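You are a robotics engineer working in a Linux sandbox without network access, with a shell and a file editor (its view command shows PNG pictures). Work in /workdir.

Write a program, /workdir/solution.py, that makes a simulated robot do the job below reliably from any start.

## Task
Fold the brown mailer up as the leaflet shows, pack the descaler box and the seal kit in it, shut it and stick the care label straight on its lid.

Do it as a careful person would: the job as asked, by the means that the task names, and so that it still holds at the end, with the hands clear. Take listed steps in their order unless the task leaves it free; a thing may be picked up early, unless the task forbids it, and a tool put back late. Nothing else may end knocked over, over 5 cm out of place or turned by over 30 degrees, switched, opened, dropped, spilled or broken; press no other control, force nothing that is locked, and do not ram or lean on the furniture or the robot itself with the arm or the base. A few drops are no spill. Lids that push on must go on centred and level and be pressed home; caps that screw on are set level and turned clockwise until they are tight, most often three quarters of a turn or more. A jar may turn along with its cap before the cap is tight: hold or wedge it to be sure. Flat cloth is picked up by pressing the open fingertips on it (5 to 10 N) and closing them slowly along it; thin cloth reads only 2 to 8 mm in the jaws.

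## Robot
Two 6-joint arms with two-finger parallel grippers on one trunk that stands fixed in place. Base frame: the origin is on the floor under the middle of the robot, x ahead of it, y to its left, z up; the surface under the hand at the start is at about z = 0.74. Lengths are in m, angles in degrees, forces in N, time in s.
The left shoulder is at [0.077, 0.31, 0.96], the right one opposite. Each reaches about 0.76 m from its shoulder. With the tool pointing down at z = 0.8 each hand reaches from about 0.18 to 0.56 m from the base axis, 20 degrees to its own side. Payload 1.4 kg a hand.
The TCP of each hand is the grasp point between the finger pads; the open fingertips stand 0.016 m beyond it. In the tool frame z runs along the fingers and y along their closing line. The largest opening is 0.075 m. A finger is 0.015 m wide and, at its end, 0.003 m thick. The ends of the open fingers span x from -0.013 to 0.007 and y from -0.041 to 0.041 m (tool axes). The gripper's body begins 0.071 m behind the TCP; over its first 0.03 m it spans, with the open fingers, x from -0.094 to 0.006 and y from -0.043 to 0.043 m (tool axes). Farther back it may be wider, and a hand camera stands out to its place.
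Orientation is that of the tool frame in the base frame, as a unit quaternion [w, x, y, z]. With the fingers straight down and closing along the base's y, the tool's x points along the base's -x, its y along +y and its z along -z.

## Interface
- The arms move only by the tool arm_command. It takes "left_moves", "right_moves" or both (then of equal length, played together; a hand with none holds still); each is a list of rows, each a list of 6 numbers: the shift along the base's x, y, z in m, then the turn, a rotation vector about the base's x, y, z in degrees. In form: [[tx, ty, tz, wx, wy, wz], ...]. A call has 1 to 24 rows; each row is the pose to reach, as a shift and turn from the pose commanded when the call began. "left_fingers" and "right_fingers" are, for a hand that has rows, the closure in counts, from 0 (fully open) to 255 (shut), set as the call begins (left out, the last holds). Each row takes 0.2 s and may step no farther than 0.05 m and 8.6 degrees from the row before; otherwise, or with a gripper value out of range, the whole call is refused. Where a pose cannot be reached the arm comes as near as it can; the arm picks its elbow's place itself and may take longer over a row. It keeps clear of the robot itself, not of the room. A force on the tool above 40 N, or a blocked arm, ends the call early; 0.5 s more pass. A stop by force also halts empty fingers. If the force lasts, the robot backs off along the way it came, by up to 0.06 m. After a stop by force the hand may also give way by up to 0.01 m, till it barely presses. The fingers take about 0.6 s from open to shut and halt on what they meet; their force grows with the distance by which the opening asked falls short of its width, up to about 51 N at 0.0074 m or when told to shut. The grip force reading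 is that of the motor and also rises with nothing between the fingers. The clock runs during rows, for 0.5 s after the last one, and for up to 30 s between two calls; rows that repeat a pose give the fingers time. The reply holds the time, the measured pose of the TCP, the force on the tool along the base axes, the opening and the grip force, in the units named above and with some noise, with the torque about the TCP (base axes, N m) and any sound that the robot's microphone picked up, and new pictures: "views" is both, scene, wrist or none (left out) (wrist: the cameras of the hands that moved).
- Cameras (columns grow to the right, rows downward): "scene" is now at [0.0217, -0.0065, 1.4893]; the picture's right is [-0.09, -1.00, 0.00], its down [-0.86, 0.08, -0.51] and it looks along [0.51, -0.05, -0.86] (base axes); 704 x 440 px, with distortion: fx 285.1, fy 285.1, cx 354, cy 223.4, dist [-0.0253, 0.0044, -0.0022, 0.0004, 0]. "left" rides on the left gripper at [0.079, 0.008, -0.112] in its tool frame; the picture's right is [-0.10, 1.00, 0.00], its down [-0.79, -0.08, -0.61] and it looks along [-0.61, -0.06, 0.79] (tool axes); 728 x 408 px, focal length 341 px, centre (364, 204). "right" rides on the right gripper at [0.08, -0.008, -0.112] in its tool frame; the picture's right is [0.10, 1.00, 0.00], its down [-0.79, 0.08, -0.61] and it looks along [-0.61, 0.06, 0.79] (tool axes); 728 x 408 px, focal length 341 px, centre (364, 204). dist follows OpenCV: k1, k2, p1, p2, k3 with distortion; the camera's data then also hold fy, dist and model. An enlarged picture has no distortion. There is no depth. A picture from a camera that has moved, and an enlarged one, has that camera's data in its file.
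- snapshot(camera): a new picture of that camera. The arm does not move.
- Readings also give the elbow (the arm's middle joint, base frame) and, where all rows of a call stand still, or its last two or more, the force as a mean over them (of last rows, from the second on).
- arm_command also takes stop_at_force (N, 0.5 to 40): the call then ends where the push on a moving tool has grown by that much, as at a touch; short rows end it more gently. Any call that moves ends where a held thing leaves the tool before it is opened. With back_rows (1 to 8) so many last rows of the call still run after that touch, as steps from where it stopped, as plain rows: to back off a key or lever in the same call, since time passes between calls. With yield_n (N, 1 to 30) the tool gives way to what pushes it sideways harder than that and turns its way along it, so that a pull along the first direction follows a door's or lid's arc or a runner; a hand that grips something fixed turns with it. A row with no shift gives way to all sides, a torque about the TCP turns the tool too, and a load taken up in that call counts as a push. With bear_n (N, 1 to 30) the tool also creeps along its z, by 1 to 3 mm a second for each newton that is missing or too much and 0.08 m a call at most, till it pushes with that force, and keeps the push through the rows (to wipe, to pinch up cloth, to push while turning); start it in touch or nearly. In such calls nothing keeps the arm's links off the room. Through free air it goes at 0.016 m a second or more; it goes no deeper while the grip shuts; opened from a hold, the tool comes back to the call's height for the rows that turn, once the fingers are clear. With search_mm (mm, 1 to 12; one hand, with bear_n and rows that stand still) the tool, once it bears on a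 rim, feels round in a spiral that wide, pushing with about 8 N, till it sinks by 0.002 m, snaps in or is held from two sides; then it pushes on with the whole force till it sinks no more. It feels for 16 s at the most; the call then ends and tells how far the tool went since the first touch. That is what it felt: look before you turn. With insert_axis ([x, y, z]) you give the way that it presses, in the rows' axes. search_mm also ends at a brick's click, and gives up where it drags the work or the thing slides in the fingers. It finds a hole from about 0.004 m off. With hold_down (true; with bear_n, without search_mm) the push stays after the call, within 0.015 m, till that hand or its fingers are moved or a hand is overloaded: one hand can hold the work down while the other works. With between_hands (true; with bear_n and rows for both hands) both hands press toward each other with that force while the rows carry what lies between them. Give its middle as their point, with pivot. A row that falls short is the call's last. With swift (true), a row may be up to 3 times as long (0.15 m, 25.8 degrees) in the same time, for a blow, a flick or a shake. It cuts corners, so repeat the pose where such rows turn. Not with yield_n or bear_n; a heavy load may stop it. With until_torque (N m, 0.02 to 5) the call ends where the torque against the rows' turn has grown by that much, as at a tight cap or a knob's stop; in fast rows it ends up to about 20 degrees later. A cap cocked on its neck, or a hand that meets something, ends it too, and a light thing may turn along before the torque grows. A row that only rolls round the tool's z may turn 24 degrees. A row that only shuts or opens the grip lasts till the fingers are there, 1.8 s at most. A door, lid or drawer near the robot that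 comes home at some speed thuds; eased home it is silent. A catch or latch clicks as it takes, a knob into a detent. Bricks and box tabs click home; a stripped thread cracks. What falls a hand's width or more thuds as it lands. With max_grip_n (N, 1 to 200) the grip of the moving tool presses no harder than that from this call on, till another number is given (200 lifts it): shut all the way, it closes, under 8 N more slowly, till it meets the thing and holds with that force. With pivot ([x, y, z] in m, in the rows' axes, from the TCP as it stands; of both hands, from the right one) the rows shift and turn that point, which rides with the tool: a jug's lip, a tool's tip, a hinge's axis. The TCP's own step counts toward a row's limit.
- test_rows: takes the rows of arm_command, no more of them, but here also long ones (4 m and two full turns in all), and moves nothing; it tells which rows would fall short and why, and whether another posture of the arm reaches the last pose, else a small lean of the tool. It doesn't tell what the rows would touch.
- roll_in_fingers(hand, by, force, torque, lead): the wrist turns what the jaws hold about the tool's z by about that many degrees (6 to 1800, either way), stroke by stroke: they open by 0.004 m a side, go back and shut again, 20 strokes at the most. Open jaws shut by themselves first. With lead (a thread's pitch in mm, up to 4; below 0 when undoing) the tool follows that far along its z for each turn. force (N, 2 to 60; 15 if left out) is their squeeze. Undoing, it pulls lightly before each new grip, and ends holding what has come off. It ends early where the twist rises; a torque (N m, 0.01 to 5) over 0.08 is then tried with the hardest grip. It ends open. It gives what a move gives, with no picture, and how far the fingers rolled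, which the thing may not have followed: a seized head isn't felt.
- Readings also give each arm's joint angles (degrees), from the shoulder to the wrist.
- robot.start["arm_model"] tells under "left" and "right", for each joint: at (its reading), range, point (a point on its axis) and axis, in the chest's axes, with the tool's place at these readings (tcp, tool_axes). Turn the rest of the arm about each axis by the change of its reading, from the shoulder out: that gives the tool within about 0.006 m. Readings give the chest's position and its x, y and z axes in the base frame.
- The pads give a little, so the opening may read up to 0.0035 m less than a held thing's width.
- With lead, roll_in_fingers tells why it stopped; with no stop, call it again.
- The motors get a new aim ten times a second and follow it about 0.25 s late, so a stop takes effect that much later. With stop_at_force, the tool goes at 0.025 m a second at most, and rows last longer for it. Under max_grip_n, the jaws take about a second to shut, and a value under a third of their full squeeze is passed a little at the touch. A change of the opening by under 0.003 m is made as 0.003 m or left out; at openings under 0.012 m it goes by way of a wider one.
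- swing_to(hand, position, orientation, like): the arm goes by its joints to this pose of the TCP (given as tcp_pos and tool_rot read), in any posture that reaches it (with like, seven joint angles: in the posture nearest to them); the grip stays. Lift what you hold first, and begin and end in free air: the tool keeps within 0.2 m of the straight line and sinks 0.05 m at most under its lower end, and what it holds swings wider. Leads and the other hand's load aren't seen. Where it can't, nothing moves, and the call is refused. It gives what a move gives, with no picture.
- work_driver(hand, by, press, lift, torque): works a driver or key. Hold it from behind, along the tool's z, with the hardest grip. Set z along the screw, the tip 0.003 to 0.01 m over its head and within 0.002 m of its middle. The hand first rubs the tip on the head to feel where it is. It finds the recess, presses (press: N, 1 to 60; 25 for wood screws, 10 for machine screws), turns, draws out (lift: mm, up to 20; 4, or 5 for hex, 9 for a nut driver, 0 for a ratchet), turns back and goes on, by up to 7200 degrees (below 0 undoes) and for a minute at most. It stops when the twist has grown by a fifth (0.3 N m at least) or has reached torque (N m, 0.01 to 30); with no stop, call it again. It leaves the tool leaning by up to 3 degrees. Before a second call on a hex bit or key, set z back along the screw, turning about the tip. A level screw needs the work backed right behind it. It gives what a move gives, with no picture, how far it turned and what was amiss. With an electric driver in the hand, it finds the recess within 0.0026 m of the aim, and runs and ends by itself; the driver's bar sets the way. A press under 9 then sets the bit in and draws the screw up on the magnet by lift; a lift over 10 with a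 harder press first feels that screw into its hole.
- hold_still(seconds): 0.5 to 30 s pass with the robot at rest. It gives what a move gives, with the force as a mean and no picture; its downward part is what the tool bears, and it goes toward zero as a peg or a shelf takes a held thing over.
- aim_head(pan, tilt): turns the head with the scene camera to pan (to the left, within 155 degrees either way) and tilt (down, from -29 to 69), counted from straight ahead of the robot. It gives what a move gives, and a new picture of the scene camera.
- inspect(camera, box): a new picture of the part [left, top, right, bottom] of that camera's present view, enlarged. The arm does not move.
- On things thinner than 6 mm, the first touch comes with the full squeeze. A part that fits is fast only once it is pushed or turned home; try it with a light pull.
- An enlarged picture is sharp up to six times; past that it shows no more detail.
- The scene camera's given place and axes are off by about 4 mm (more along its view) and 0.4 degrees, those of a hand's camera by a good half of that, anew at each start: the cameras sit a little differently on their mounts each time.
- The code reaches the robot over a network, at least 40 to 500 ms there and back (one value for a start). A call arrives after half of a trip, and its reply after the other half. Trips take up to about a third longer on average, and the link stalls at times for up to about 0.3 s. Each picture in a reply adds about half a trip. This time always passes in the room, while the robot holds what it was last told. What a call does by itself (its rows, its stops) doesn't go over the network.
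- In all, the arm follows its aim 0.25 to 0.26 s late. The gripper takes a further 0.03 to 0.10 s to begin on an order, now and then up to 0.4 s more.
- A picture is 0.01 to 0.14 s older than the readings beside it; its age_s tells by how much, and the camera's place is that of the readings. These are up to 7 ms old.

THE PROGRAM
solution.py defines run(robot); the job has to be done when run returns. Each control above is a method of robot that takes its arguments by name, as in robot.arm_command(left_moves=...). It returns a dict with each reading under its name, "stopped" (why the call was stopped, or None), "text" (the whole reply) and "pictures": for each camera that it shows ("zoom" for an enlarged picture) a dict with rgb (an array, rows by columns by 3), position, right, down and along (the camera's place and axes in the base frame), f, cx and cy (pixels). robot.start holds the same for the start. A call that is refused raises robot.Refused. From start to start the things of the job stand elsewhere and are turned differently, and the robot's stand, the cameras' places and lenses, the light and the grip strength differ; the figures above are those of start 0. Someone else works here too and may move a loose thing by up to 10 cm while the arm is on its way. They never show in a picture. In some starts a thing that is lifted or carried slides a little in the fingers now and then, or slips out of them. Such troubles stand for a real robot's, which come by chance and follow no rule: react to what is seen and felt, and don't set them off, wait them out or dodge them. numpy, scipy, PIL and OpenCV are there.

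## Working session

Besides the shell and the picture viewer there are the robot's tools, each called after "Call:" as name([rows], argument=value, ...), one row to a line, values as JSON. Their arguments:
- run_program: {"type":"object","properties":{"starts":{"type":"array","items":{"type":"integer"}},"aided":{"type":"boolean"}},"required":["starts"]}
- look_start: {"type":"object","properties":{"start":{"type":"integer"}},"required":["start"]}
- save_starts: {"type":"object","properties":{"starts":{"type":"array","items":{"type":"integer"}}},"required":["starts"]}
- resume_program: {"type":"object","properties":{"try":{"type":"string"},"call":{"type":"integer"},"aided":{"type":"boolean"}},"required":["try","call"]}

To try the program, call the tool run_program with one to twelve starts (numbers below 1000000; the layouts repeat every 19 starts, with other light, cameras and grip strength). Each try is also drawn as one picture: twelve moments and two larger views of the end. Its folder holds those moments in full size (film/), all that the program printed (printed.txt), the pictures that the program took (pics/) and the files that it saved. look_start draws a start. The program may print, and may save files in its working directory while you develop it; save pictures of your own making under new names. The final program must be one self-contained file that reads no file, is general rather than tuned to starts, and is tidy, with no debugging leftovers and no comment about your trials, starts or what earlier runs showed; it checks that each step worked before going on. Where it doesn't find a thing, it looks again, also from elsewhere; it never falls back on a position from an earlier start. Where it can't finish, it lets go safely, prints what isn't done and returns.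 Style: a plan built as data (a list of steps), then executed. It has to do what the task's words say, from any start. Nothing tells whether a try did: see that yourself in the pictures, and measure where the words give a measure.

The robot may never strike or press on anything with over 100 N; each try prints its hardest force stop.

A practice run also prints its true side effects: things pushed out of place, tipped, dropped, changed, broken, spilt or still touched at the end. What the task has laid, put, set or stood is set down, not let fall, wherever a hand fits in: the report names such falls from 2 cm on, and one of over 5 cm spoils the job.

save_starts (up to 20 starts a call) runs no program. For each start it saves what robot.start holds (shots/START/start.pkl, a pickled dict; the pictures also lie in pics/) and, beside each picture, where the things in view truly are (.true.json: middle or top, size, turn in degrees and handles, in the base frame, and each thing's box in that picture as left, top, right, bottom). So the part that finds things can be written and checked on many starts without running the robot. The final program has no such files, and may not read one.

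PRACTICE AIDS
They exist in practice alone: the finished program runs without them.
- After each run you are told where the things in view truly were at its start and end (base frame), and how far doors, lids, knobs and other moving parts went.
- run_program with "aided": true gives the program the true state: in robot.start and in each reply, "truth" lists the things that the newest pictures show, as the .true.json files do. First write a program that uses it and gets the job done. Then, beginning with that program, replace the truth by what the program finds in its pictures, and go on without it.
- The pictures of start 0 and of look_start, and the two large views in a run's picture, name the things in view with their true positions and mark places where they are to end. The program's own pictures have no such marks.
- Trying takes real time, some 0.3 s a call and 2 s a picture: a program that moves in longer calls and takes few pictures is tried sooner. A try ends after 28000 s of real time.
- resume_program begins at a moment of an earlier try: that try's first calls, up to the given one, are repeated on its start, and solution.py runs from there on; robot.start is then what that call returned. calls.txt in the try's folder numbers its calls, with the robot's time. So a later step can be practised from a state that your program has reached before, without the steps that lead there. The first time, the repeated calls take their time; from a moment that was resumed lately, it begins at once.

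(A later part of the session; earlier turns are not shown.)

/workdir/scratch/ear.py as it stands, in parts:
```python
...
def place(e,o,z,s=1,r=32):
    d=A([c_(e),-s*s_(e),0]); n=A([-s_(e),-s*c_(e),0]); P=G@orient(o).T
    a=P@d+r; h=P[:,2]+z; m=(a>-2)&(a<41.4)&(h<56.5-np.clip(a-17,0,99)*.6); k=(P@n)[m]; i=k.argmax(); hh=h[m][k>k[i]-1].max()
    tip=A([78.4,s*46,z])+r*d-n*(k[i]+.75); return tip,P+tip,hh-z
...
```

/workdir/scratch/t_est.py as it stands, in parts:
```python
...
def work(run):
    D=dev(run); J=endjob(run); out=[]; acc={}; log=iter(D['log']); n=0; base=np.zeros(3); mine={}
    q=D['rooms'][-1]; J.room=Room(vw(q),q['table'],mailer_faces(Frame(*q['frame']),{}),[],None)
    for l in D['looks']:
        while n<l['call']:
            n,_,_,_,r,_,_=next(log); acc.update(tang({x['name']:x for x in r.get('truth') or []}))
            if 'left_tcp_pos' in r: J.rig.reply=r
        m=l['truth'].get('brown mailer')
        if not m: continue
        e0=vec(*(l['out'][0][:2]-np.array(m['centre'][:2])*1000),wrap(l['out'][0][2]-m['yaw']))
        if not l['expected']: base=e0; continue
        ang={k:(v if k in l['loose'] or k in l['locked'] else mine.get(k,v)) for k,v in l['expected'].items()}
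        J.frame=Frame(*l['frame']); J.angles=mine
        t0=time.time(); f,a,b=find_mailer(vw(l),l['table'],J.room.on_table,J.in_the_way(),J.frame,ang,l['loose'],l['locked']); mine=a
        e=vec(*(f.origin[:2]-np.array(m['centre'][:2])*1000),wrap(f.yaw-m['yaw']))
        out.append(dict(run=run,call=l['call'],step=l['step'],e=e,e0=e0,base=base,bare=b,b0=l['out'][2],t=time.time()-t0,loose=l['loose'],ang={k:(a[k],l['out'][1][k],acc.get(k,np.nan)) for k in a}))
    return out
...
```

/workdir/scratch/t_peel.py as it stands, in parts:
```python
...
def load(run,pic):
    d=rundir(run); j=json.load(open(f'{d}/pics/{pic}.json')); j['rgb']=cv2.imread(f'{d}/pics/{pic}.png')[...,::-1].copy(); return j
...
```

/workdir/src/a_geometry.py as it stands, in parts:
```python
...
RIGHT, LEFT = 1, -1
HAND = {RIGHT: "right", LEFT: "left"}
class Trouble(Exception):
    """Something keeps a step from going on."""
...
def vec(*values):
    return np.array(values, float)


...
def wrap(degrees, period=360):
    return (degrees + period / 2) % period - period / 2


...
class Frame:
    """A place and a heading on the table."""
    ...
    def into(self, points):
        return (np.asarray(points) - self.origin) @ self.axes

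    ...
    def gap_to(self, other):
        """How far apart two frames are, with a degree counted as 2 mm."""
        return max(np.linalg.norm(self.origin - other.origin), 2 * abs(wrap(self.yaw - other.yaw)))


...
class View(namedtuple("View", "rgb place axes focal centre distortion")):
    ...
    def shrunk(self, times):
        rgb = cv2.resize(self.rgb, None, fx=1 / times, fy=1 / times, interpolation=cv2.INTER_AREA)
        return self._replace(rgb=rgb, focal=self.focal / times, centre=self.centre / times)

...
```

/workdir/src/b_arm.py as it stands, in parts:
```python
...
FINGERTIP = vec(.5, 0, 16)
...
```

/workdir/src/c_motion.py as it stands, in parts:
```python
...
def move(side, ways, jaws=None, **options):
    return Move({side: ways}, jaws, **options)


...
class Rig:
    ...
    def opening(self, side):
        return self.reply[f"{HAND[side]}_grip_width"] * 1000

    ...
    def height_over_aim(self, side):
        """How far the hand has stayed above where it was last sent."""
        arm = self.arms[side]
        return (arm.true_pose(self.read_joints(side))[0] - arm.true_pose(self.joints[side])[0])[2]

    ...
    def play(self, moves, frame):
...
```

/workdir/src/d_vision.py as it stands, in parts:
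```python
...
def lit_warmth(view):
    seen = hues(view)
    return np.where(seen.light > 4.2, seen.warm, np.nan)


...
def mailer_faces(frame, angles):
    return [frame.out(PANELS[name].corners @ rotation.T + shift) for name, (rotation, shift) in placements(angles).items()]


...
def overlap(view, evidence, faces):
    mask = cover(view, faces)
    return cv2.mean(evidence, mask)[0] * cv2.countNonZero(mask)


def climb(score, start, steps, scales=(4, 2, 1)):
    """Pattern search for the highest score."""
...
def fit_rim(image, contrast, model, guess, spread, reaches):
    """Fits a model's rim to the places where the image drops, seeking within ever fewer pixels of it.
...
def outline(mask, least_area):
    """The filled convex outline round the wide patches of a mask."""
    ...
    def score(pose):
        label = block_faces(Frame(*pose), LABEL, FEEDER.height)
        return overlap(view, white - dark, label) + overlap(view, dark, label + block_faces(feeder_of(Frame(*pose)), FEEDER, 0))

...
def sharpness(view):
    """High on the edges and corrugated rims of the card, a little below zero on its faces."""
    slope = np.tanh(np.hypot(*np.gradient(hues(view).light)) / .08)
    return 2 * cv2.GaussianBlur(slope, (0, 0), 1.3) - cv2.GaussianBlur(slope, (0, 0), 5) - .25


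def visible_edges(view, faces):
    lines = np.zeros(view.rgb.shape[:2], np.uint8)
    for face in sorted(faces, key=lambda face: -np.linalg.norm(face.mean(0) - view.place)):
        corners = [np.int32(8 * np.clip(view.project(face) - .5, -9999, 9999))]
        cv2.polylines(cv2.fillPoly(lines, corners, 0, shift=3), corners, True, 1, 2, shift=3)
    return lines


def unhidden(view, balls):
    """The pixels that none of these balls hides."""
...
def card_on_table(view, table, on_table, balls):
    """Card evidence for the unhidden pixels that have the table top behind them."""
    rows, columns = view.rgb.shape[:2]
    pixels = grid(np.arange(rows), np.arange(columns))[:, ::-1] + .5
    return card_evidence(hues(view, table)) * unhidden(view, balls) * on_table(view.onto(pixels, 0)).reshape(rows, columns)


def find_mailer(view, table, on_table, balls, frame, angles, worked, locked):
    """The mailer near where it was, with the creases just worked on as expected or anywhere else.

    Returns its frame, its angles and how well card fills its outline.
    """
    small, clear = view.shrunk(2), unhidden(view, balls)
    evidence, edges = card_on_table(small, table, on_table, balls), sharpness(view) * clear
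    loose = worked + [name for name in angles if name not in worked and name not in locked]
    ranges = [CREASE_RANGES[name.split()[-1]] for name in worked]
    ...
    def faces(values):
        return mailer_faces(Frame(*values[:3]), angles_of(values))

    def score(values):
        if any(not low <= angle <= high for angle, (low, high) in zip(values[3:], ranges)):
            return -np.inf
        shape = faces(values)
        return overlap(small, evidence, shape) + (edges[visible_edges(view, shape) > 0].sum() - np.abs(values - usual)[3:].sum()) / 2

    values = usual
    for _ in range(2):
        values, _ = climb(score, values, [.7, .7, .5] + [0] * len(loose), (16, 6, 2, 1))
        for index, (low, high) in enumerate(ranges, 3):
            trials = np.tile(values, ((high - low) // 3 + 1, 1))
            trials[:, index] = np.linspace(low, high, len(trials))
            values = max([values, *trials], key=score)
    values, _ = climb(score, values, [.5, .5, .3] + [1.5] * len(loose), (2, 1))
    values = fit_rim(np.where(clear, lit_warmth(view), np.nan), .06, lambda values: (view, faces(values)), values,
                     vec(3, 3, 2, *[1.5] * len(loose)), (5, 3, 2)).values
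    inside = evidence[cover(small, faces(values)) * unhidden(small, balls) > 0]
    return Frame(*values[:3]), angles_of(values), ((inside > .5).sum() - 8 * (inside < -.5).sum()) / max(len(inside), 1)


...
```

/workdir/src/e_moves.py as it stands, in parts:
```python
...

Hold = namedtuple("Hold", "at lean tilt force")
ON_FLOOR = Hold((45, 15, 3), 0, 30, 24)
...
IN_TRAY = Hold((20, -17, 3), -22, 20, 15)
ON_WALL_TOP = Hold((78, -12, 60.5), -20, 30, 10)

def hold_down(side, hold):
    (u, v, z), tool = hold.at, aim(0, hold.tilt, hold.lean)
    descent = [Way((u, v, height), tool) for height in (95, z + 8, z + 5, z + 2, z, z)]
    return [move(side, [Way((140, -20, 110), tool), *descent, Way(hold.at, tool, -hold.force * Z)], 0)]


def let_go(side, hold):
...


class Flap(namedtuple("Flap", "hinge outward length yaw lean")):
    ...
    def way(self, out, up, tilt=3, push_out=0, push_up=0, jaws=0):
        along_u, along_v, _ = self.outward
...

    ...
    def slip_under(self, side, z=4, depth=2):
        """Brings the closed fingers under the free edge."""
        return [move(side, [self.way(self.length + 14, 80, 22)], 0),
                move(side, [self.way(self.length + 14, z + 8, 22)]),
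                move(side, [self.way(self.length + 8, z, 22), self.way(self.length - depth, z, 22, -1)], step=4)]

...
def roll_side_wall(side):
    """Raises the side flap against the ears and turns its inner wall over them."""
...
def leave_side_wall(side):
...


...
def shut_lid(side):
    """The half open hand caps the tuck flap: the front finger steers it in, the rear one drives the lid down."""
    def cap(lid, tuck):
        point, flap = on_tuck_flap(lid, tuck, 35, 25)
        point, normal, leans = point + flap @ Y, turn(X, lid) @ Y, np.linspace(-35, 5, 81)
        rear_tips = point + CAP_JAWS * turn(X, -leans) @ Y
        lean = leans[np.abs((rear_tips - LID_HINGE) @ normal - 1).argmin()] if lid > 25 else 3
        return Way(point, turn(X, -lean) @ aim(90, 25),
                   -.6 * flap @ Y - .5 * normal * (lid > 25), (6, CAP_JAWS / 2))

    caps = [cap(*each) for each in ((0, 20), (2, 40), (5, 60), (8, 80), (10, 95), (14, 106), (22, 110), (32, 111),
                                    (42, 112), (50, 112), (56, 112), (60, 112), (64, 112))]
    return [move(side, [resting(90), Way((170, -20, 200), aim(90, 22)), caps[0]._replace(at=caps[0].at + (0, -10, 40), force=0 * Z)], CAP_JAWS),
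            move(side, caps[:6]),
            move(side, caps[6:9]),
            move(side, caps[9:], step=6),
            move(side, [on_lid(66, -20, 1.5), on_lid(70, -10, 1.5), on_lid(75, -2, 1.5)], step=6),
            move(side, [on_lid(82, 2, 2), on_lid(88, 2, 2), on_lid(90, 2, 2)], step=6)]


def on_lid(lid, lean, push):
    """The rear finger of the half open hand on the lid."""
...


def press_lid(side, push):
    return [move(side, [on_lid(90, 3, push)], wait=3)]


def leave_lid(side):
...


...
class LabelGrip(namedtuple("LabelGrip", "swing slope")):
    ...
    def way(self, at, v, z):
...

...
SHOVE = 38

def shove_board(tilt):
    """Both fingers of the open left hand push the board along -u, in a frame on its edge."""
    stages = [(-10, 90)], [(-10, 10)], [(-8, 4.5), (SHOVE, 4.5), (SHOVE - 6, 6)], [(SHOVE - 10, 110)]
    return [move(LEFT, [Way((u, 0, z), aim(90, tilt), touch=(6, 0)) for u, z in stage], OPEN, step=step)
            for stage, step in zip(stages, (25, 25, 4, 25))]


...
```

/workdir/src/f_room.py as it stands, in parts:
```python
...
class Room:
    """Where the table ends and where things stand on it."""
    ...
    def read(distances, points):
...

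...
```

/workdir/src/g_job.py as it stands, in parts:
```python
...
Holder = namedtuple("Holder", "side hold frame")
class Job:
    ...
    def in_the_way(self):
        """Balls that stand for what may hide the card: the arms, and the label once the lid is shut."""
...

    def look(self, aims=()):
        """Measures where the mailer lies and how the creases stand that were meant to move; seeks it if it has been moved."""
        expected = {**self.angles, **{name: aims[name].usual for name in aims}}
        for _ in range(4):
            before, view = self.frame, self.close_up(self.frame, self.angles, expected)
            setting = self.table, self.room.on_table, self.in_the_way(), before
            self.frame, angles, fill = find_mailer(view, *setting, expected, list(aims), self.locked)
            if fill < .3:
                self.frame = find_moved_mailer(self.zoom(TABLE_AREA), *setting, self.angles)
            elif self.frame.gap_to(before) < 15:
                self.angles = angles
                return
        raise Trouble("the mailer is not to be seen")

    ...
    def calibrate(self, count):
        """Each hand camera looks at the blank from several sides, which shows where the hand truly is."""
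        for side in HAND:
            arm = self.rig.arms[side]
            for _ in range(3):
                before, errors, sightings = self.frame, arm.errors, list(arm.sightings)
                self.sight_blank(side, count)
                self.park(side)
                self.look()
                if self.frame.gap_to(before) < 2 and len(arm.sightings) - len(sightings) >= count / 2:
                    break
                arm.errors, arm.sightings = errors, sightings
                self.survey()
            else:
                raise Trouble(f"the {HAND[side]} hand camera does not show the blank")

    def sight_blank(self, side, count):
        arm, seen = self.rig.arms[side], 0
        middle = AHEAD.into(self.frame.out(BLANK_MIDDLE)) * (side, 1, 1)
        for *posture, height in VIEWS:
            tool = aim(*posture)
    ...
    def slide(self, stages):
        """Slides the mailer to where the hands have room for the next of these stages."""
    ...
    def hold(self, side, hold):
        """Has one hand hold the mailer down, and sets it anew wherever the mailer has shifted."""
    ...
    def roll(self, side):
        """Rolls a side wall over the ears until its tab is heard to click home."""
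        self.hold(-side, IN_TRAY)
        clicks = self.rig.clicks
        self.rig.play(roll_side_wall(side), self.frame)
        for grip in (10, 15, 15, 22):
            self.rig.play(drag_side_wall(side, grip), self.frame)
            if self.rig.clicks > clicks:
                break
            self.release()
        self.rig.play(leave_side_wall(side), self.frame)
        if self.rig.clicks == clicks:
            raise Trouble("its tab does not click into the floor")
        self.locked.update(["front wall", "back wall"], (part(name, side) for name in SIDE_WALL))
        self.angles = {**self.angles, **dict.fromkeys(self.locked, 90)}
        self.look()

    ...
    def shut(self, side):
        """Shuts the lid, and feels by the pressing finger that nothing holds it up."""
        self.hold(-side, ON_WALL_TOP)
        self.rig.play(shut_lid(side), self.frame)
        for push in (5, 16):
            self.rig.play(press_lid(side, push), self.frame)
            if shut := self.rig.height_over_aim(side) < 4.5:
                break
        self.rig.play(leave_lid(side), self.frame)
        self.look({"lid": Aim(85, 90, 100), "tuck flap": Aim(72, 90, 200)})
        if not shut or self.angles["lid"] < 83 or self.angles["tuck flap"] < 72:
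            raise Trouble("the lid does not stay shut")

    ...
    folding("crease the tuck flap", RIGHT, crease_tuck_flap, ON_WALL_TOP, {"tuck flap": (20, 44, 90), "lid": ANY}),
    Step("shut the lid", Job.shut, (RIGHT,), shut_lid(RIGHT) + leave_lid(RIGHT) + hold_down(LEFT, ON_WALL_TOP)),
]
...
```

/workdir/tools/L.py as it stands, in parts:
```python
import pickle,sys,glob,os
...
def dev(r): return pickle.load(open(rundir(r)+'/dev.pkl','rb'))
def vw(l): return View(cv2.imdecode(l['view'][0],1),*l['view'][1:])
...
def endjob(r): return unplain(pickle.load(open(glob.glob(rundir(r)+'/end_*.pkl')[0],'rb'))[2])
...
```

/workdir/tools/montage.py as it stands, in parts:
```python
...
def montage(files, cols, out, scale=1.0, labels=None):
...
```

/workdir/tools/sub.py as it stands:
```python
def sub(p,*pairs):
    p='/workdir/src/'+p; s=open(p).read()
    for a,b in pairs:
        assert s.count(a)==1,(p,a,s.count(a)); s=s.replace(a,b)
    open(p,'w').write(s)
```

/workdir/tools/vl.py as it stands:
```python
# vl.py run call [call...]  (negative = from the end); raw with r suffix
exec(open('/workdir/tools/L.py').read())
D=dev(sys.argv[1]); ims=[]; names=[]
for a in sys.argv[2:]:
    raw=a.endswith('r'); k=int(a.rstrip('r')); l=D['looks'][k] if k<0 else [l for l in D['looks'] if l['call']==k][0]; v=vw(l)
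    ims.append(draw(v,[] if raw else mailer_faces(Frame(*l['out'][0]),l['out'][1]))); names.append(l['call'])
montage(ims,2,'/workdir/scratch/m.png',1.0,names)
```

```bash
cd /workdir; sed -i 's/if fill < .3:/if fill < .2:/' src/g_job.py; python3 tools/lg.py 92.0 405 500 | cut -c1-170;  grep -v "^$" runs/092_start0/printed.txt | cut -c1-200 | tail -32; python3 tools/vl.py 90.16 216r 216 206 221
```

```text
#405 r[190 -21 114]e[ 0 0 -1]w24 lid=-0 @[379. -45. 0.] -87.0 t0
#407 r[159 39 104]e[-1 -1 -1]w0 
#408 r[39 47 97]e[ 1 1 -1]w0 rlw=110 @[395. -21. 0.] -72.0 t0
#409 
#410 r[ 99 0 100]e[-1 0 0]w0 rlw=61
#411 r[191 -20 115]e[1 0 0]w0 @[394. -21. 0.] -72.0 t0
#414 l[-169 4 115]e[ 0 -1 0]w0 @[395. -21. 0.] -73.0 t0
#416 r[114 -10 90]e[-1 0 0]w0 
#417 l[-114 -10 90]e[1 0 0]w0 
#418 r[ 94 -10 26]e[-1 0 -2]w0 l[-94 -8 29]e[1 2 1]w0 
#419 r[ 82 -11 27]e[-1 -1 -1]w0 l[-83 -11 28]e[ 0 -1 0]w0 @[396. -23. 0.] -72.0 t0
#420 r[ 49 -45 27]e[ 2 1 -1]w0 l[-111 0 27]e[ 1 -2 -1]w0 @[375. -1. 0.] -88.0 t0
#421 r[ 82 -56 96]e[-1 1 1]w0 l[-147 13 98]e[0 0 3]w0 @[375. 0. 0.] -88.0 t0
#423 r[190 -21 114]e[ 0 -1 -1]w0 
#424 l[-191 -19 115]e[-1 1 0]w0 
#426 l[-78 -13 57]e[ 0 -1 -3]w0 @[375. 1. 0.] -88.0 t0
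#428 r[160 41 104]e[ 0 1 -1]w0 
#429 r[38 44 96]e[ 0 -2 -3]w0 lid=-4 rlw=172 @[376. 1. 0.] -87.0 t0
#430 
#431 r[100 1 101]e[0 1 1]w0 rlw=99
#432 r[190 -21 114]e[ 0 -1 -1]w0 lid=-2
#434 r[ 19 46 223]e[-1 0 -1]w44 @[376. 2. 0.] -87.0 t0
#435 r[ 18 47 180]e[-2 1 -2]w44 
#436 r[ 19 46 180]e[-2 1 -1]w1 lid=2 tf=-1
#437 r[ 20 37 156]e[0 0 2]w1 bw=87 lid=-8 tf=87
#438 
#439 r[ 20 32 172]e[ 0 -1 -1]w1 lid=-0 tf=42 @[376. 3. 0.] -87.0 t0
#440 r[ 20 33 173]e[ 0 1 -1]w30 bw=89
#441 r[189 -21 115]e[-1 -1 0]w30 
#442 
#444 r[ 84 16 212]e[ 64 -30 -11]w42 
#445 r[ 19 44 223]e[ 0 -2 0]w42 
#446 r[ 20 16 135]e[1 1 4]w42 lid=13 tf=100
#447 r[ 20 -8 105]e[0 2 6]w42 lid=35 tf=111
#448 r[ 21 -20 79]e[1 1 4]w42 lid=59 tf=113
#449 r[ 20 -24 75]e[0 2 0]w42 lid=73 tf=103 llw=102
#450 r[ 19 -25 69]e[0 3 6]w42 lid=82 tf=97 llw=111 @[376. 4. 0.] -87.0 t0
#451 r[ 20 -25 68]e[0 3 5]w42 
#453 liw=82
#455 llw=115
#456 r[189 -20 116]e[-1 0 1]w42 bw=91
#458 l[-187 -22 115]e[0 0 0]w0 llw=98 @[374. 0. 0.] -86.0 t0
#460 r[ 470 -144 192]e[ 1 -3 2]w42 lid=75 tf=101
#461 l[-468 -69 192]e[0 2 2]w0 
#463 r[116 -9 88]e[ 1 1 -2]w42 
#464 l[-115 -9 90]e[0 1 0]w0 
#465 r[97 -9 28]e[1 1 0]w0 l[-95 -9 28]e[0 1 0]w0 
#466 r[ 83 -10 28]e[0 0 0]w0 l[-82 -10 29]e[1 0 1]w0 @[374. 0. 0.] -85.0 t0
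#467 r[84 7 27]e[-1 -5 -1]w0 l[-81 -8 28]e[ 0 -2 0]w0 @[382. 1. 0.] -81.0 t0
#468 r[122 17 95]e[1 1 0]w0 l[-118 -8 96]e[0 1 1]w0 
#469 r[123 17 110]e[1 2 1]w0 
#470 r[ 468 -140 191]e[-1 0 1]w0 
#471 l[-117 -9 111]e[1 1 1]w0 
#472 l[-468 -71 191]e[ 0 -1 1]w0 
#474 r[ 380 -168 139]e[ 2 -1 -1]w0 
#475 r[ 375 -188 99]e[ 0 -1 -1]w22 
#477 r[ 377 -189 82]e[ 1 -1 -2]w22 
#478 r[ 380 -162 75]e[-1 -1 -1]w22 
#479 r[ 379 -161 86]e[-1 0 9]w0 
#480 r[ 380 -168 142]e[ 0 -1 1]w0 
#482 r[ 90 -2 127]e[70 13 -3]w0 
#483 
#484 l[-98 9 130]e[2 0 0]w0 
#485 r[ 19 -15 129]e[-1 0 -1]w0 l[-97 10 130]e[3 1 0]w0 
#486 r[20 1 82]e[0 5 4]w0 lid=78
#487 r[18 -2 73]e[-2 7 11]w0 lid=89 tf=90 @[382. 1. 0.] -80.0 t0
#488 l[ 1 10 69]e[3 1 1]w0 
#490 lid=92 tf=88
#491 r[18 1 77]e[-2 8 9]w12 
#492 r[ 19 -24 77]e[-1 9 9]w12 
#493 r[ 20 -13 130]e[0 2 0]w12 
#494 l[-129 9 132]e[2 0 2]w0 
#495 r[352 -51 123]e[-100 137 -67]w12 
#496 
#499 l[ 8 -11 91]e[ 0 -1 0]w0 
#500 l[21 7 68]e[-30 -17 2]w0 
  #422 [373.4   6.3 -87.4] e[-1.6  6.3  0.6] s0.59 
  goal [371.4   9.3 -89.4] [ 85. 141.  78.] [32. 47. 71. 34.] [92. 32. 41. 39.] 0.07 now 0.08
  #427 [373.1   6.7 -87.5] e[-1.9  5.7  0.5] s0.58 
  #433 [374.1   7.4 -86.9] e[-1.9  6.4  0.1] s0.56 lid=-2/-2 rlw=99/99
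[31] crease the tuck flap  #443 [374.7   9.1 -86.8] e[-1.3  6.1  0.2] s0.45 lid=-3/-0 tf=45/42
[32] shut the lid  height_over_aim 5.3
  height_over_aim 3.3
  #457 [376.5   9.5 -86.9] e[0.5 5.5 0.1] s0.95 lid=84/83 tf=115/96 llw=92/115
[33] stick the label on the lid  #459 [375.1   8.3 -85.8] e[1.1 8.3 0.2] s0.59 tf=115/96 rlw=91/98 llw=92/98
  #473 [383.4   6.8 -80.7] e[1.4 5.8 0.3] s0.58 lid=87/75 tf=115/101 rlw=91/98 llw=85/98
  label [ 1.  -0.2  0. ] 0.1 77 0.72
  label [-82.7 -19.4   0. ] -58.0 77 0
  peel_label (True, (45, 46), array([ 294. , -394.2,  -91. ]))
[34] press the label on  #497 [382.8   6.7 -80.7] e[ 0.8  5.7 -0.7] s0.58 tf=112/88 rlw=91/98 llw=85/98
  label [-0.9  7.   0. ] -1.5 60 0.68
  #505 [382.7   6.8 -80.7] e[ 0.7  5.8 -0.7] s0.58 tf=114/88 rlw=91/98 llw=85/98
  label [-0.9  7.   0. ] -1.5 60 0.68
[35] take the hands awayMOVED
  #42 descaler box [-7. 31.  0.] near 72 in clear the board out of the way
  #42 seal kit [-7. 30.  0.] near 79 in clear the board out of the way
  #42 care set board [-7. 30.  0.] near 65 in clear the board out of the way
  #225 brown mailer [22. 13.  0.] near 135 in make room for folding the walls
  #408 brown mailer [16. 24.  0.] near 98 in fold in the right lid wing
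  #408 descaler box [26. 28.  0.] near 107 in fold in the right lid wing
  #408 seal kit [10. 24.  0.] near 73 in fold in the right lid wing
  #420 brown mailer [-21.  22.   0.] near 97 in fold in the right lid wing
  #420 descaler box [-28.  20.   0.] near 71 in fold in the right lid wing
  #420 seal kit [-13.  23.   0.] near 69 in fold in the right lid wing
  #467 brown mailer [8. 1. 0.] near 96 in stick the label on the lid
  #467 descaler box [11.  1.  0.] near 70 in stick the label on the lid
========================================================================================================================================================================================================
 DONE calls 508 real 968 sim 1365.2 clicks 2 retries [] box [382.   1. -80.] seal [-26.  -0.  11.] y91 t0 desc [29.  3. 11.] y90 t0 care [21.  8. 59.] y-2 t3 rwt=95 riw=85 lwt=96 rlw=98 liw=83 llw=98Traceback (most recent call last):
  File "/workdir/tools/vl.py", line 5, in <module>
    raw=a.endswith('r'); k=int(a.rstrip('r')); l=D['looks'][k] if k<0 else [l for l in D['looks'] if l['call']==k][0]; v=vw(l)
                                                                           ~~~~~~~~~~~~~~~~~~~~~~~~~~~~~~~~~~~~~~~^^^
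IndexError: list index out of range
```

View /workdir/scratch/m.png

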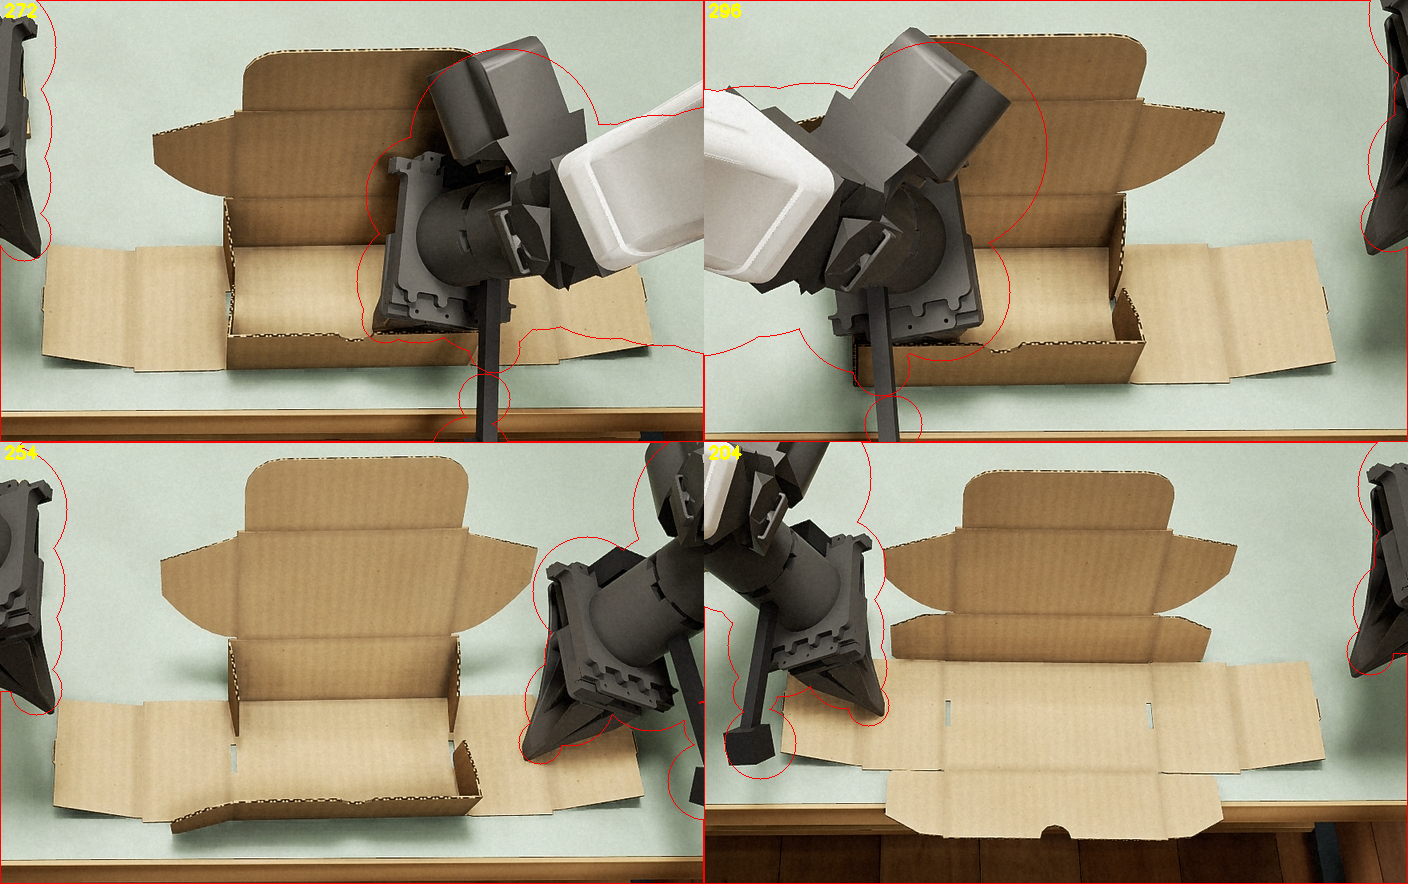

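```bash
cd /workdir; cat > scratch/t_seat.py <<'E'
exec(open('/workdir/tools/L.py').read())
for run in sys.argv[1:]:
    D=dev(run); base=np.zeros(3)
    for l in D['looks']:
        m=l['truth'].get('brown mailer')
        if m and not l['expected']: base=vec(*(l['out'][0][:2]-np.array(m['centre'][:2])*1000),wrap(l['out'][0][2]-m['yaw']))
    F=None; o={1:'',-1:''}; last={1:None,-1:None}
    for n,step,name,k,r,meas,goal in D['log']:
        m={x['name']:x for x in r.get('truth') or []}.get('brown mailer')
        if m: F=Frame(*(vec(*np.array(m['centre'][:2])*1000,m['yaw'])+base))
        for s in HAND:
            g=goal[s][0]+goal[s][1]@FINGERTIP; p=F.into(meas[s][0]+meas[s][1]@FINGERTIP)*(s,1,1) if F else None
            if abs(g[2]-60.5)<.2 and name=='arm_command':
                if last[s] is None: o[s]=f'{run} #{n} {HAND[s][0]} {step[:22]}:'
                if last[s] is None or np.abs(p-last[s]).max()>1.2: o[s]+=f' {n}:{p[0]:.1f},{p[1]:.0f},{p[2]:.1f}'; last[s]=p
            elif name=='arm_command' and last[s] is not None: print(o[s]); last[s]=None
E
python3 scratch/t_seat.py 92.0 92.11 90.15 90.17 90.16 90.13 88.7 89.8 87.1; python3 - <<'E'
exec(open('/workdir/tools/L.py').read())
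D=dev('90.16'); print([l['call'] for l in D['looks'] if 180<l['call']<240])
E
python3 tools/vl.py 90.16 216r 216 221r 221
```

```text
92.0 #376 r turn the left lid wing: 376:79.9,-13,60.5 382:78.8,-15,60.5
92.0 #396 l turn the right lid win: 396:76.6,-12,56.5 401:74.8,-14,55.2 408:65.6,-19,47.4
92.0 #426 l fold in the right lid : 426:76.1,-16,57.4 439:75.3,-15,55.8
92.11 #386 r turn the left lid wing: 386:77.2,-14,59.9
92.11 #406 l turn the right lid win: 406:77.3,-13,58.8
90.15 #316 r turn the left lid wing: 316:78.2,-12,60.8 323:79.5,-11,61.0
90.15 #335 l turn the right lid win: 335:77.8,-13,59.5 346:76.5,-13,59.9 355:76.7,-12,59.7 357:76.6,-13,59.7
90.17 #333 r turn the left lid wing: 333:79.1,-12,59.5 342:77.9,-13,59.7
90.17 #352 l turn the right lid win: 352:79.6,-9,60.0 354:79.5,-11,60.0 387:79.4,-10,60.1
90.16 #327 r turn the left lid wing: 327:78.7,-11,60.8 341:77.3,-12,60.6
90.16 #346 l turn the right lid win: 346:78.2,-13,60.3
88.7 #335 r turn the left lid wing: 335:79.9,-11,61.8 342:79.8,-12,61.7 347:79.5,-11,61.7
88.7 #354 l turn the right lid win: 354:77.1,-15,59.7 359:77.2,-13,59.8 376:77.7,-15,59.6
[188, 199, 209, 216, 221, 231, 238]
```

View /workdir/scratch/m.png

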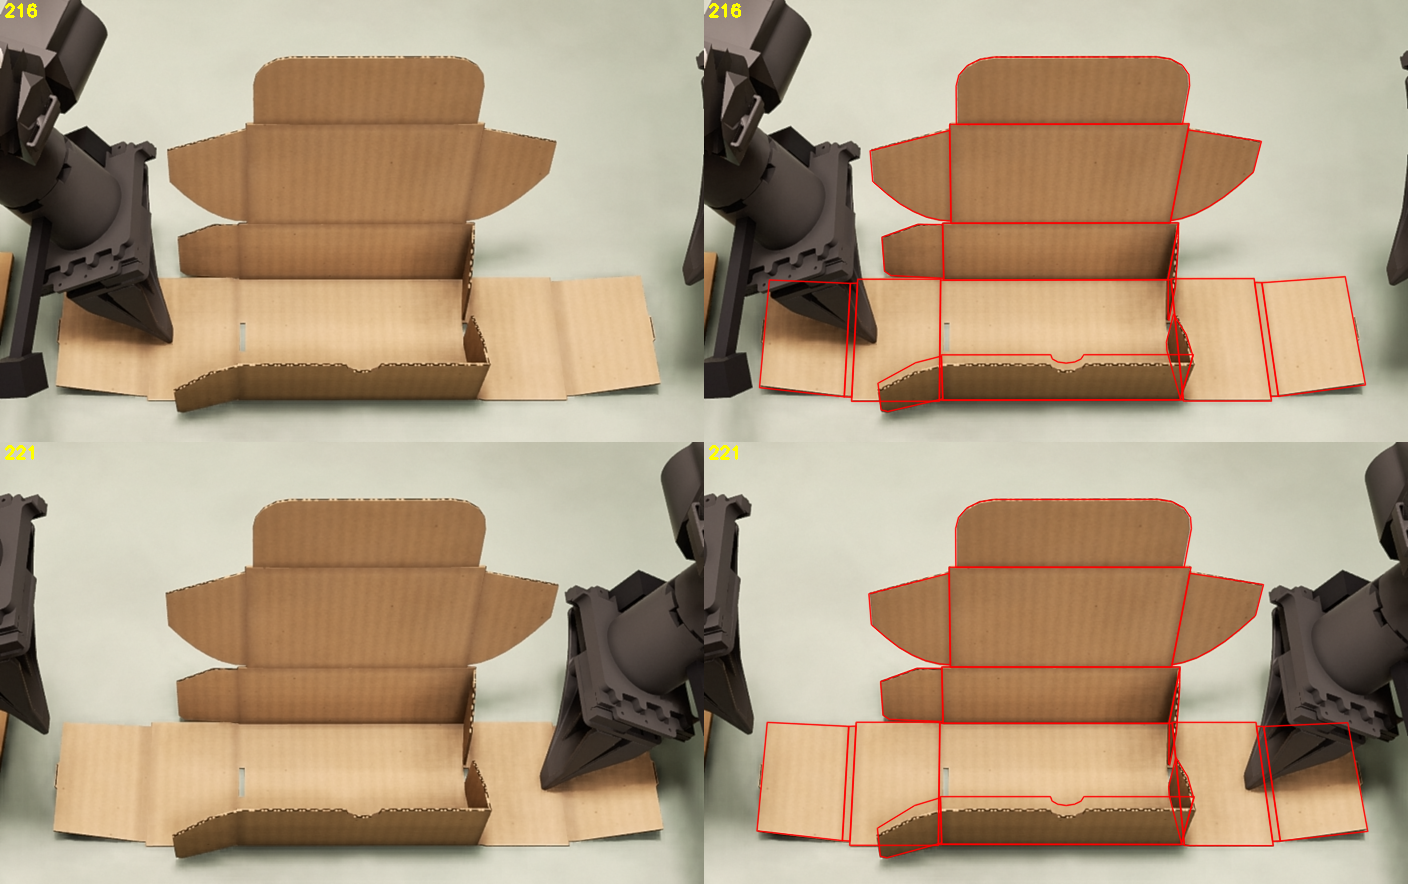

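```bash
cd /workdir; cat > scratch/t_fw.py <<'E'
exec(open('/workdir/tools/L.py').read())
run,call,name=sys.argv[1],int(sys.argv[2]),sys.argv[3]
D=dev(run); J=endjob(run); q=D['rooms'][-1]; J.room=Room(vw(q),q['table'],mailer_faces(Frame(*q['frame']),{}),[],None)
l=[l for l in D['looks'] if l['call']==call][0]; v=vw(l); J.rig.reply=[x[4] for x in D['log'] if x[0]<=call and 'left_tcp_pos' in x[4]][-1]; J.frame=Frame(*l['out'][0]); J.angles={}
balls=J.in_the_way(); small=v.shrunk(2); ev=card_on_table(small,l['table'],J.room.on_table,balls); ed=sharpness(v)*unhidden(v,balls)
print({k:round(x) for k,x in l['expected'].items()},l['loose'])
for a in range(70,122,2):
    sh=mailer_faces(J.frame,{**l['out'][1],name:a}); print(a,round(overlap(small,ev,sh)),round(ed[visible_edges(v,sh)>0].sum()/2),end=' | ')
sh=mailer_faces(J.frame,{**l['out'][1],name:87})
montage([np.uint8(np.clip(128+128*ed,0,255))[...,None].repeat(3,2),np.uint8(255*visible_edges(v,sh))[...,None].repeat(3,2)],2,'/workdir/scratch/m.png',1.0,['a','b'])
E
python3 scratch/t_fw.py 90.16 216 "front wall"
```

```text
{'left inner wall': 7, 'right inner wall': 13, 'front wall': 84, 'right lid wing': -9, 'back wall': 81, 'lid': 1, 'left back ear': -3, 'right back ear': 96, 'left front ear': -16, 'right front ear': 95} ['right front ear', 'front wall']
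70 32050 2495 | 72 32066 2476 | 74 32070 2516 | 76 32084 2536 | 78 32083 2584 | 80 32089 2573 | 82 32089 2539 | 84 32090 2613 | 86 32090 3022 | 88 32094 3089 | 90 32094 2710 | 92 32090 2550 | 94 32090 2556 | 96 32090 2566 | 98 32090 2579 | 100 32090 2558 | 102 32089 2527 | 104 32074 2508 | 106 32074 2488 | 108 32072 2467 | 110 32072 2455 | 112 32072 2445 | 114 32057 2440 | 116 32055 2435 | 118 32055 2432 | 120 32055 2436 | 
```

View /workdir/scratch/m.png

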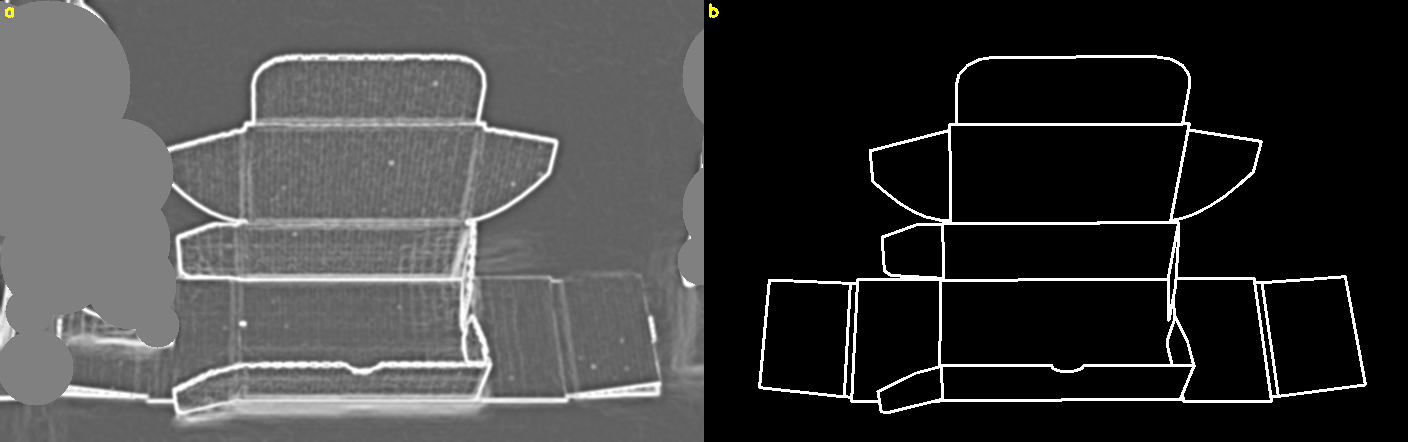

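```bash
cd /workdir; python3 - <<'E'
exec(open('tools/sub.py').read())
sub('d_vision.py',("""    values = fit_rim(np.where(clear, lit_warmth(view), np.nan), .06, lambda values: (view, faces(values)), values,
                     vec(3, 3, 2, *[1.5] * len(loose)), (5, 3, 2)).values
""","""    values[:3] = fit_rim(np.where(clear, lit_warmth(view), np.nan), .06, lambda values: (view, faces(values)), values,
                         vec(3, 3, 2, *[1.5] * len(loose)), (5, 3, 2)).values[:3]
"""),("""    values, _ = climb(score, values, [.5, .5, .3] + [1.5] * len(loose), (2, 1))
""","""    values = climb(score, values, [.5, .5, .3] + [1] * len(loose), (4, 2, 1))[0].copy()
"""))
E
time python3 scratch/t_est.py 92.12 92.0 92.10 92.11 90.15 90.17 90.13 90.16 90.12 2>&1 | grep -v "label\|fill 0.5\|shut the" | tail -70
```

```text
92.12 156 raise the lid fill 0.83(0.49) [ 0.1 -0.5  0.3] liw=-6(16)/12
92.12 165 raise the lid fill 0.86(0.64) [-0.3 -0.8 -0.5] liw=-6(14)/12
92.0 386 turn the left lid wing f fill 0.60(0.60) [-1.8  0.6 -0.3] 
92.0 443 crease the tuck flap fill 0.45(0.45) [-1.3 -1.2  0.7] 
92.10 291 pry up the front wall fill 0.94(0.88) [-0.   0.7 -0.6] fw=3(12)/15
92.10 301 pry up the right lid win fill 0.93(0.89) [ 0.4  0.7 -0.3] fw=2(12)/15
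92.10 304 raise the lid fill 0.95(0.98) [ 0.3 -0.  -0.4] fw=4(12)/15
92.10 316 raise the lid fill 0.94(0.82) [ 0.4  0.6 -0.4] fw=3(12)/15
92.10 325 raise the lid fill 0.94(0.82) [ 0.7  0.3 -0.6] fw=3(12)/15
92.10 327 raise the lid fill 0.83(0.85) [-0.5 -0.3 -0.7] bw=-1(-0)/16
92.10 348 raise the lid fill 0.97(0.84) [-0.5  0.4 -0.5] rlw=25(40)/45
92.10 350 fold up the back wall fill 0.98(0.98) [-0.5 -0.1 -0.9] rlw=32(39)/44
92.11 194 raise the lid fill 0.98(0.85) [-1.   0.5 -0.3] rlw=22(29)/32
90.15 156 raise the lid fill 0.98(0.84) [-0.  -0.6  0.3] rlw=22(21)/34
90.17 158 pry up the right lid win fill 0.98(0.91) [0.3 0.7 0. ] riw=20(17)/6
90.17 173 raise the lid fill 0.99(0.88) [-0.1  0.2 -0.6] rlw=25(26)/35
90.13 264 raise the lid fill 0.95(0.83) [-0.8  0.   0.4] rlw=13(21)/33
90.13 270 fold up the back wall fill 0.97(0.96) [-0.9  0.7 -0.1] rlw=5(26)/32
90.13 449 fold in the left lid win fill 0.65(0.49) [-2.3  2.8 -0.3] 
90.13 450 fold in the left lid win fill 0.65(0.47) [-2.3  2.8 -0.3] 
90.13 456 fold in the left lid win fill 0.61(0.34) [-1.9  3.6  0.2] 
90.13 457 fold in the left lid win fill 0.61(0.34) [-2.   3.6  0.1] 
90.16 167 raise the lid fill 0.98(0.83) [-0.4  0.3  0.3] rlw=22(27)/35
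0 e 222 [-0.   0.1 -0. ] [0.6 0.5 0.4]
0 e0 222 [ 0.   0.1 -0.1] [0.6 0.5 0.4]
1 e 132 [-0.2  0.   0. ] [1.  1.2 0.6]
1 e0 132 [-0.2  0.1 -0. ] [0.9 1.2 0.6]
354 time 0.5411992726352929
real	1m42.889s
user	3m13.657s
sys	0m0.584s
```

```bash
cd /workdir; python3 - <<'E'
exec(open('tools/sub.py').read())
sub('d_vision.py',("""    values[:3] = fit_rim(np.where(clear, lit_warmth(view), np.nan), .06, lambda values: (view, faces(values)), values,
                         vec(3, 3, 2, *[1.5] * len(loose)), (5, 3, 2)).values[:3]
""","""    values, top = climb(score, values, [.5, .5, .3] + [1] * len(loose), (4, 2, 1))
    fitted = fit_rim(np.where(clear, lit_warmth(view), np.nan), .06, lambda values: (view, faces(values)), values,
                     vec(3, 3, 2, *[1.5] * len(loose)), (5, 3, 2)).values
    # The rim gives the finer measure, except of creases that show by their edges within the outline.
    kept = [index < 3 or score(np.where(pick, fitted, values)) > top - LOSS for index, pick in enumerate(np.eye(len(values)))]
    values = np.where(kept, fitted, values)
"""),("""    values = climb(score, values, [.5, .5, .3] + [1] * len(loose), (4, 2, 1))[0].copy()
""",""),("def find_mailer(","LOSS = 150\ndef find_mailer("))
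E
time python3 scratch/t_est.py 92.12 92.0 92.10 92.11 90.15 90.17 90.13 90.16 90.12 2>&1 | grep -v "label\|fill 0.5\|shut the" | tail -70
```

```text
92.12 156 raise the lid fill 0.83(0.49) [ 0.1 -0.5  0.3] liw=-8(16)/12
92.12 165 raise the lid fill 0.86(0.64) [-0.3 -0.8 -0.5] liw=-8(14)/12
92.0 195 raise the lid fill 0.97(0.84) [-0.5 -0.7 -0.2] rlw=20(17)/34
92.0 443 crease the tuck flap fill 0.44(0.45) [-1.3 -1.2  0.7] 
92.10 327 raise the lid fill 0.84(0.85) [-0.5 -0.3 -0.7] liw=20(20)/4 bw=-0(-0)/16
92.10 339 raise the lid fill 0.98(0.81) [ 1.1  0.3 -0.7] liw=20(7)/4
92.10 348 raise the lid fill 0.98(0.84) [-0.4  0.4 -0.5] liw=20(10)/4
92.11 387 turn the left lid wing f fill 0.67(0.68) [-0.4  1.7 -0.1] rlw=-19(-13)/-8
92.11 396 turn the left lid wing f fill 0.65(0.66) [-0.8  1.1 -0. ] rlw=-19(-13)/-8
92.11 402 fold in the left lid win fill 0.64(0.65) [-0.6  1.4 -0.1] rlw=-19(-14)/-8
90.15 156 raise the lid fill 0.98(0.84) [ 0.  -0.6  0.3] rlw=21(21)/34
90.13 427 turn the left lid wing f fill 0.60(0.60) [-2.   1.3  0.5] 
90.13 449 fold in the left lid win fill 0.67(0.49) [-2.3  2.8 -0.3] 
90.13 450 fold in the left lid win fill 0.66(0.47) [-2.3  2.8 -0.3] 
90.13 456 fold in the left lid win fill 0.61(0.34) [-1.9  3.6  0.2] 
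90.13 457 fold in the left lid win fill 0.62(0.34) [-2.   3.6  0.1] 
90.12 163 raise the lid fill 0.87(0.64) [-0.3  0.  -0.3] rlw=22(21)/33
0 e 222 [-0.   0.1 -0. ] [0.6 0.5 0.4]
0 e0 222 [ 0.   0.1 -0.1] [0.6 0.5 0.4]
1 e 132 [-0.2  0.   0. ] [1.  1.2 0.6]
1 e0 132 [-0.2  0.1 -0. ] [0.9 1.2 0.6]
354 time 0.6091224635388218
real	1m54.442s
user	3m37.199s
sys	0m0.605s
```

```bash
cd /workdir; python3 - <<'E'
exec(open('/workdir/tools/L.py').read())
for d in sorted(glob.glob('/workdir/runs/0[89]*')):
    try: D=pickle.load(open(d+'/dev.pkl','rb'))
    except Exception: continue
    o=''
    for i,(n,step,name,k,r,meas,goal) in enumerate(D['log']):
        if 'roll' in step and k.get('max_grip_n')==200 and 255 in (k.get('left_fingers'),k.get('right_fingers')):
            s='left' if 'left_fingers' in k else 'right'; clicks=[j-i for j in range(i,min(i+25,len(D['log']))) if 'click' in D['log'][j][4].get('text','') and D['log'][j][2]=='arm_command']
            o+=f" {s[0]} w{r[s+'_grip_width']*1000:.1f} click{clicks}"
    if o: print(d[14:],o)
E
```

```text
084_start0  l w6.1 click[2]
084_start1  l w5.5 click[2, 22] r w5.5 click[2]
084_start2  l w5.6 click[2, 22] r w5.6 click[2]
084_start4  l w5.3 click[]
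088_start4  l w5.3 click[]
088_start6  l w5.5 click[]
088_start7  l w6.1 click[3] r w5.4 click[3]
088_start8  l w5.3 click[]
089_start8  l w5.3 click[3] r w5.7 click[3]
090_start12  l w5.5 click[3]
090_start13  l w5.4 click[3] r w5.4 click[3]
090_start15  l w5.4 click[3] r w5.4 click[3]
090_start16  l w5.5 click[3] r w5.5 click[3]
090_start17  l w5.4 click[3] r w6.1 click[3]
092_start0  l w6.1 click[3] r w5.4 click[3]
092_start10  l w5.5 click[3] r w1.0 click[] r w1.0 click[]
092_start11  l w5.3 click[3] r w5.3 click[3]
092_start12  l w5.5 click[3]
```

```bash
cd /workdir; python3 - <<'E'
exec(open('tools/sub.py').read())
sub('d_vision.py',("LOSS = 150\n",""),("top - LOSS","top - 150"))
sub('e_moves.py',
('Hold = namedtuple("Hold", "at lean tilt force")','# Fingers that sink in by more than a hold\'s "give" have slipped off their place.\nHold = namedtuple("Hold", "at lean tilt force give", defaults=(np.inf,))'),
("ON_WALL_TOP = Hold((78, -12, 60.5), -20, 30, 10)","ON_WALL_TOP = Hold((78.7, -12, 60.5), -20, 30, 10, 2.5)"),
("""        return [move(side, [self.way(self.length + 14, 80, 22)], 0),
                move(side, [self.way(self.length + 14, z + 8, 22)]),
                move(side, [self.way(self.length + 8, z, 22), self.way(self.length - depth, z, 22, -1)], step=4)]""",
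"""        return [move(side, [self.way(self.length + 10, 80, 14)], 0),
                move(side, [self.way(self.length + 10, z + 8, 14)]),
                move(side, [self.way(self.length + 8, z, 16), self.way(self.length - depth, z, 22, -1)], step=4)]"""),
("""            move(side, [on_lid(66, -20, 1.5), on_lid(70, -10, 1.5), on_lid(75, -2, 1.5)], step=6),
            move(side, [on_lid(82, 2, 2), on_lid(88, 2, 2), on_lid(90, 2, 2)], step=6)]""",
"""            move(side, [on_lid(66, -20, 1.5), on_lid(70, -10, 1.5), on_lid(75, -2, 1.5)], step=6)]"""),
("""    return [move(side, [on_lid(90, 3, push)], wait=3)]""",
"""    return [move(side, [on_lid(82, 2, 2), on_lid(88, 2, 2), on_lid(90, 2, 2), on_lid(90, 3, push)], step=6, wait=3)]"""),
("""def shove_board(tilt):""","""def shove_board(tilt, z=2):"""),
("[(-8, 4.5), (SHOVE, 4.5), (SHOVE - 6, 6)]","[(-8, z), (SHOVE, z), (SHOVE - 6, 6)]"))
sub('g_job.py',
("""        for _ in range(3):
            if self.frame.gap_to(self.placed) > 20:
                self.slide(self.stages)
            if self.holder and self.holder[:2] == (side, hold) and self.frame.gap_to(self.holder.frame) < 4:
                return
            self.release()
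            self.rig.play(hold_down(side, hold), self.frame)
            self.holder = Holder(side, hold, self.frame)
            self.look()

    def release(self):
        if self.holder:
            self.rig.play(let_go(*self.holder[:2]), self.holder.frame)
            self.holder = None
            self.look()
""","""        for outward in (0, 1.5, -1):
            if self.frame.gap_to(self.placed) > 20:
                self.slide(self.stages)
            if (self.holder and self.holder[:2] == (side, hold) and self.frame.gap_to(self.holder.frame) < 4
                    and self.rig.height_over_aim(side) > -hold.give):
                return
            self.release()
            self.rig.play(hold_down(side, hold._replace(at=hold.at + outward * X)), self.frame)
            self.holder = Holder(side, hold, self.frame)
            self.look()

    def lift_holder(self):
        self.rig.play(let_go(*self.holder[:2]), self.holder.frame)
        self.holder = None

    def release(self):
        if self.holder:
            self.lift_holder()
            self.look()
"""),
("""        self.rig.play(roll_side_wall(side), self.frame)
        for grip in (10, 15, 15, 22):
""","""        self.rig.play(roll_side_wall(side), self.frame)
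        if self.rig.opening(side) < 4.2:
            self.rig.play(leave_side_wall(side), self.frame)
            raise Trouble("the jaws have not caught the double wall")
        for grip in (10, 15, 15, 22):
"""),
("""        self.rig.play(shut_lid(side), self.frame)
        for push""","""        self.rig.play(shut_lid(side), self.frame)
        self.lift_holder()
        for push"""),
("shut_lid(RIGHT) + leave_lid(RIGHT)","shut_lid(RIGHT) + press_lid(RIGHT, 0) + leave_lid(RIGHT)"))
E
grep -n "def shove_board" -A16 src/g_job.py
```

```text
166:    def shove_board(self, stages):
167-        """The board with the goods is pushed a little aside where it lies on the blank or crowds the work."""
168-        arms = self.rig.arms
169-        edge = len(self.goods) == 2 and not self.shoved and self.room.edge_to_shove(arms, board_under(self.goods), self.frame, stages)
170-        if edge:
171-            pin = min((pin_down(RIGHT, AHEAD.into(self.frame.out((u, v, 0))), lean) for u, v in ((30, 0), (110, 0), (40, 130))
172-                       for lean in (0, -22)), key=lambda moves: self.room.hand_strain(arms, moves, AHEAD))
173-            self.rig.go_and_play(pin[:2], AHEAD)
174-            self.shoved = True
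175-            self.rig.go_and_play(self.room.best_shove(arms, edge)[1], edge)
176-            self.rig.play(pin[2:], AHEAD)
177-            self.survey()
178-
179-    def slide(self, stages):
180-        """Slides the mailer to where the hands have room for the next of these stages."""
181-        self.stages = stages
182-        for _ in range(3):
```

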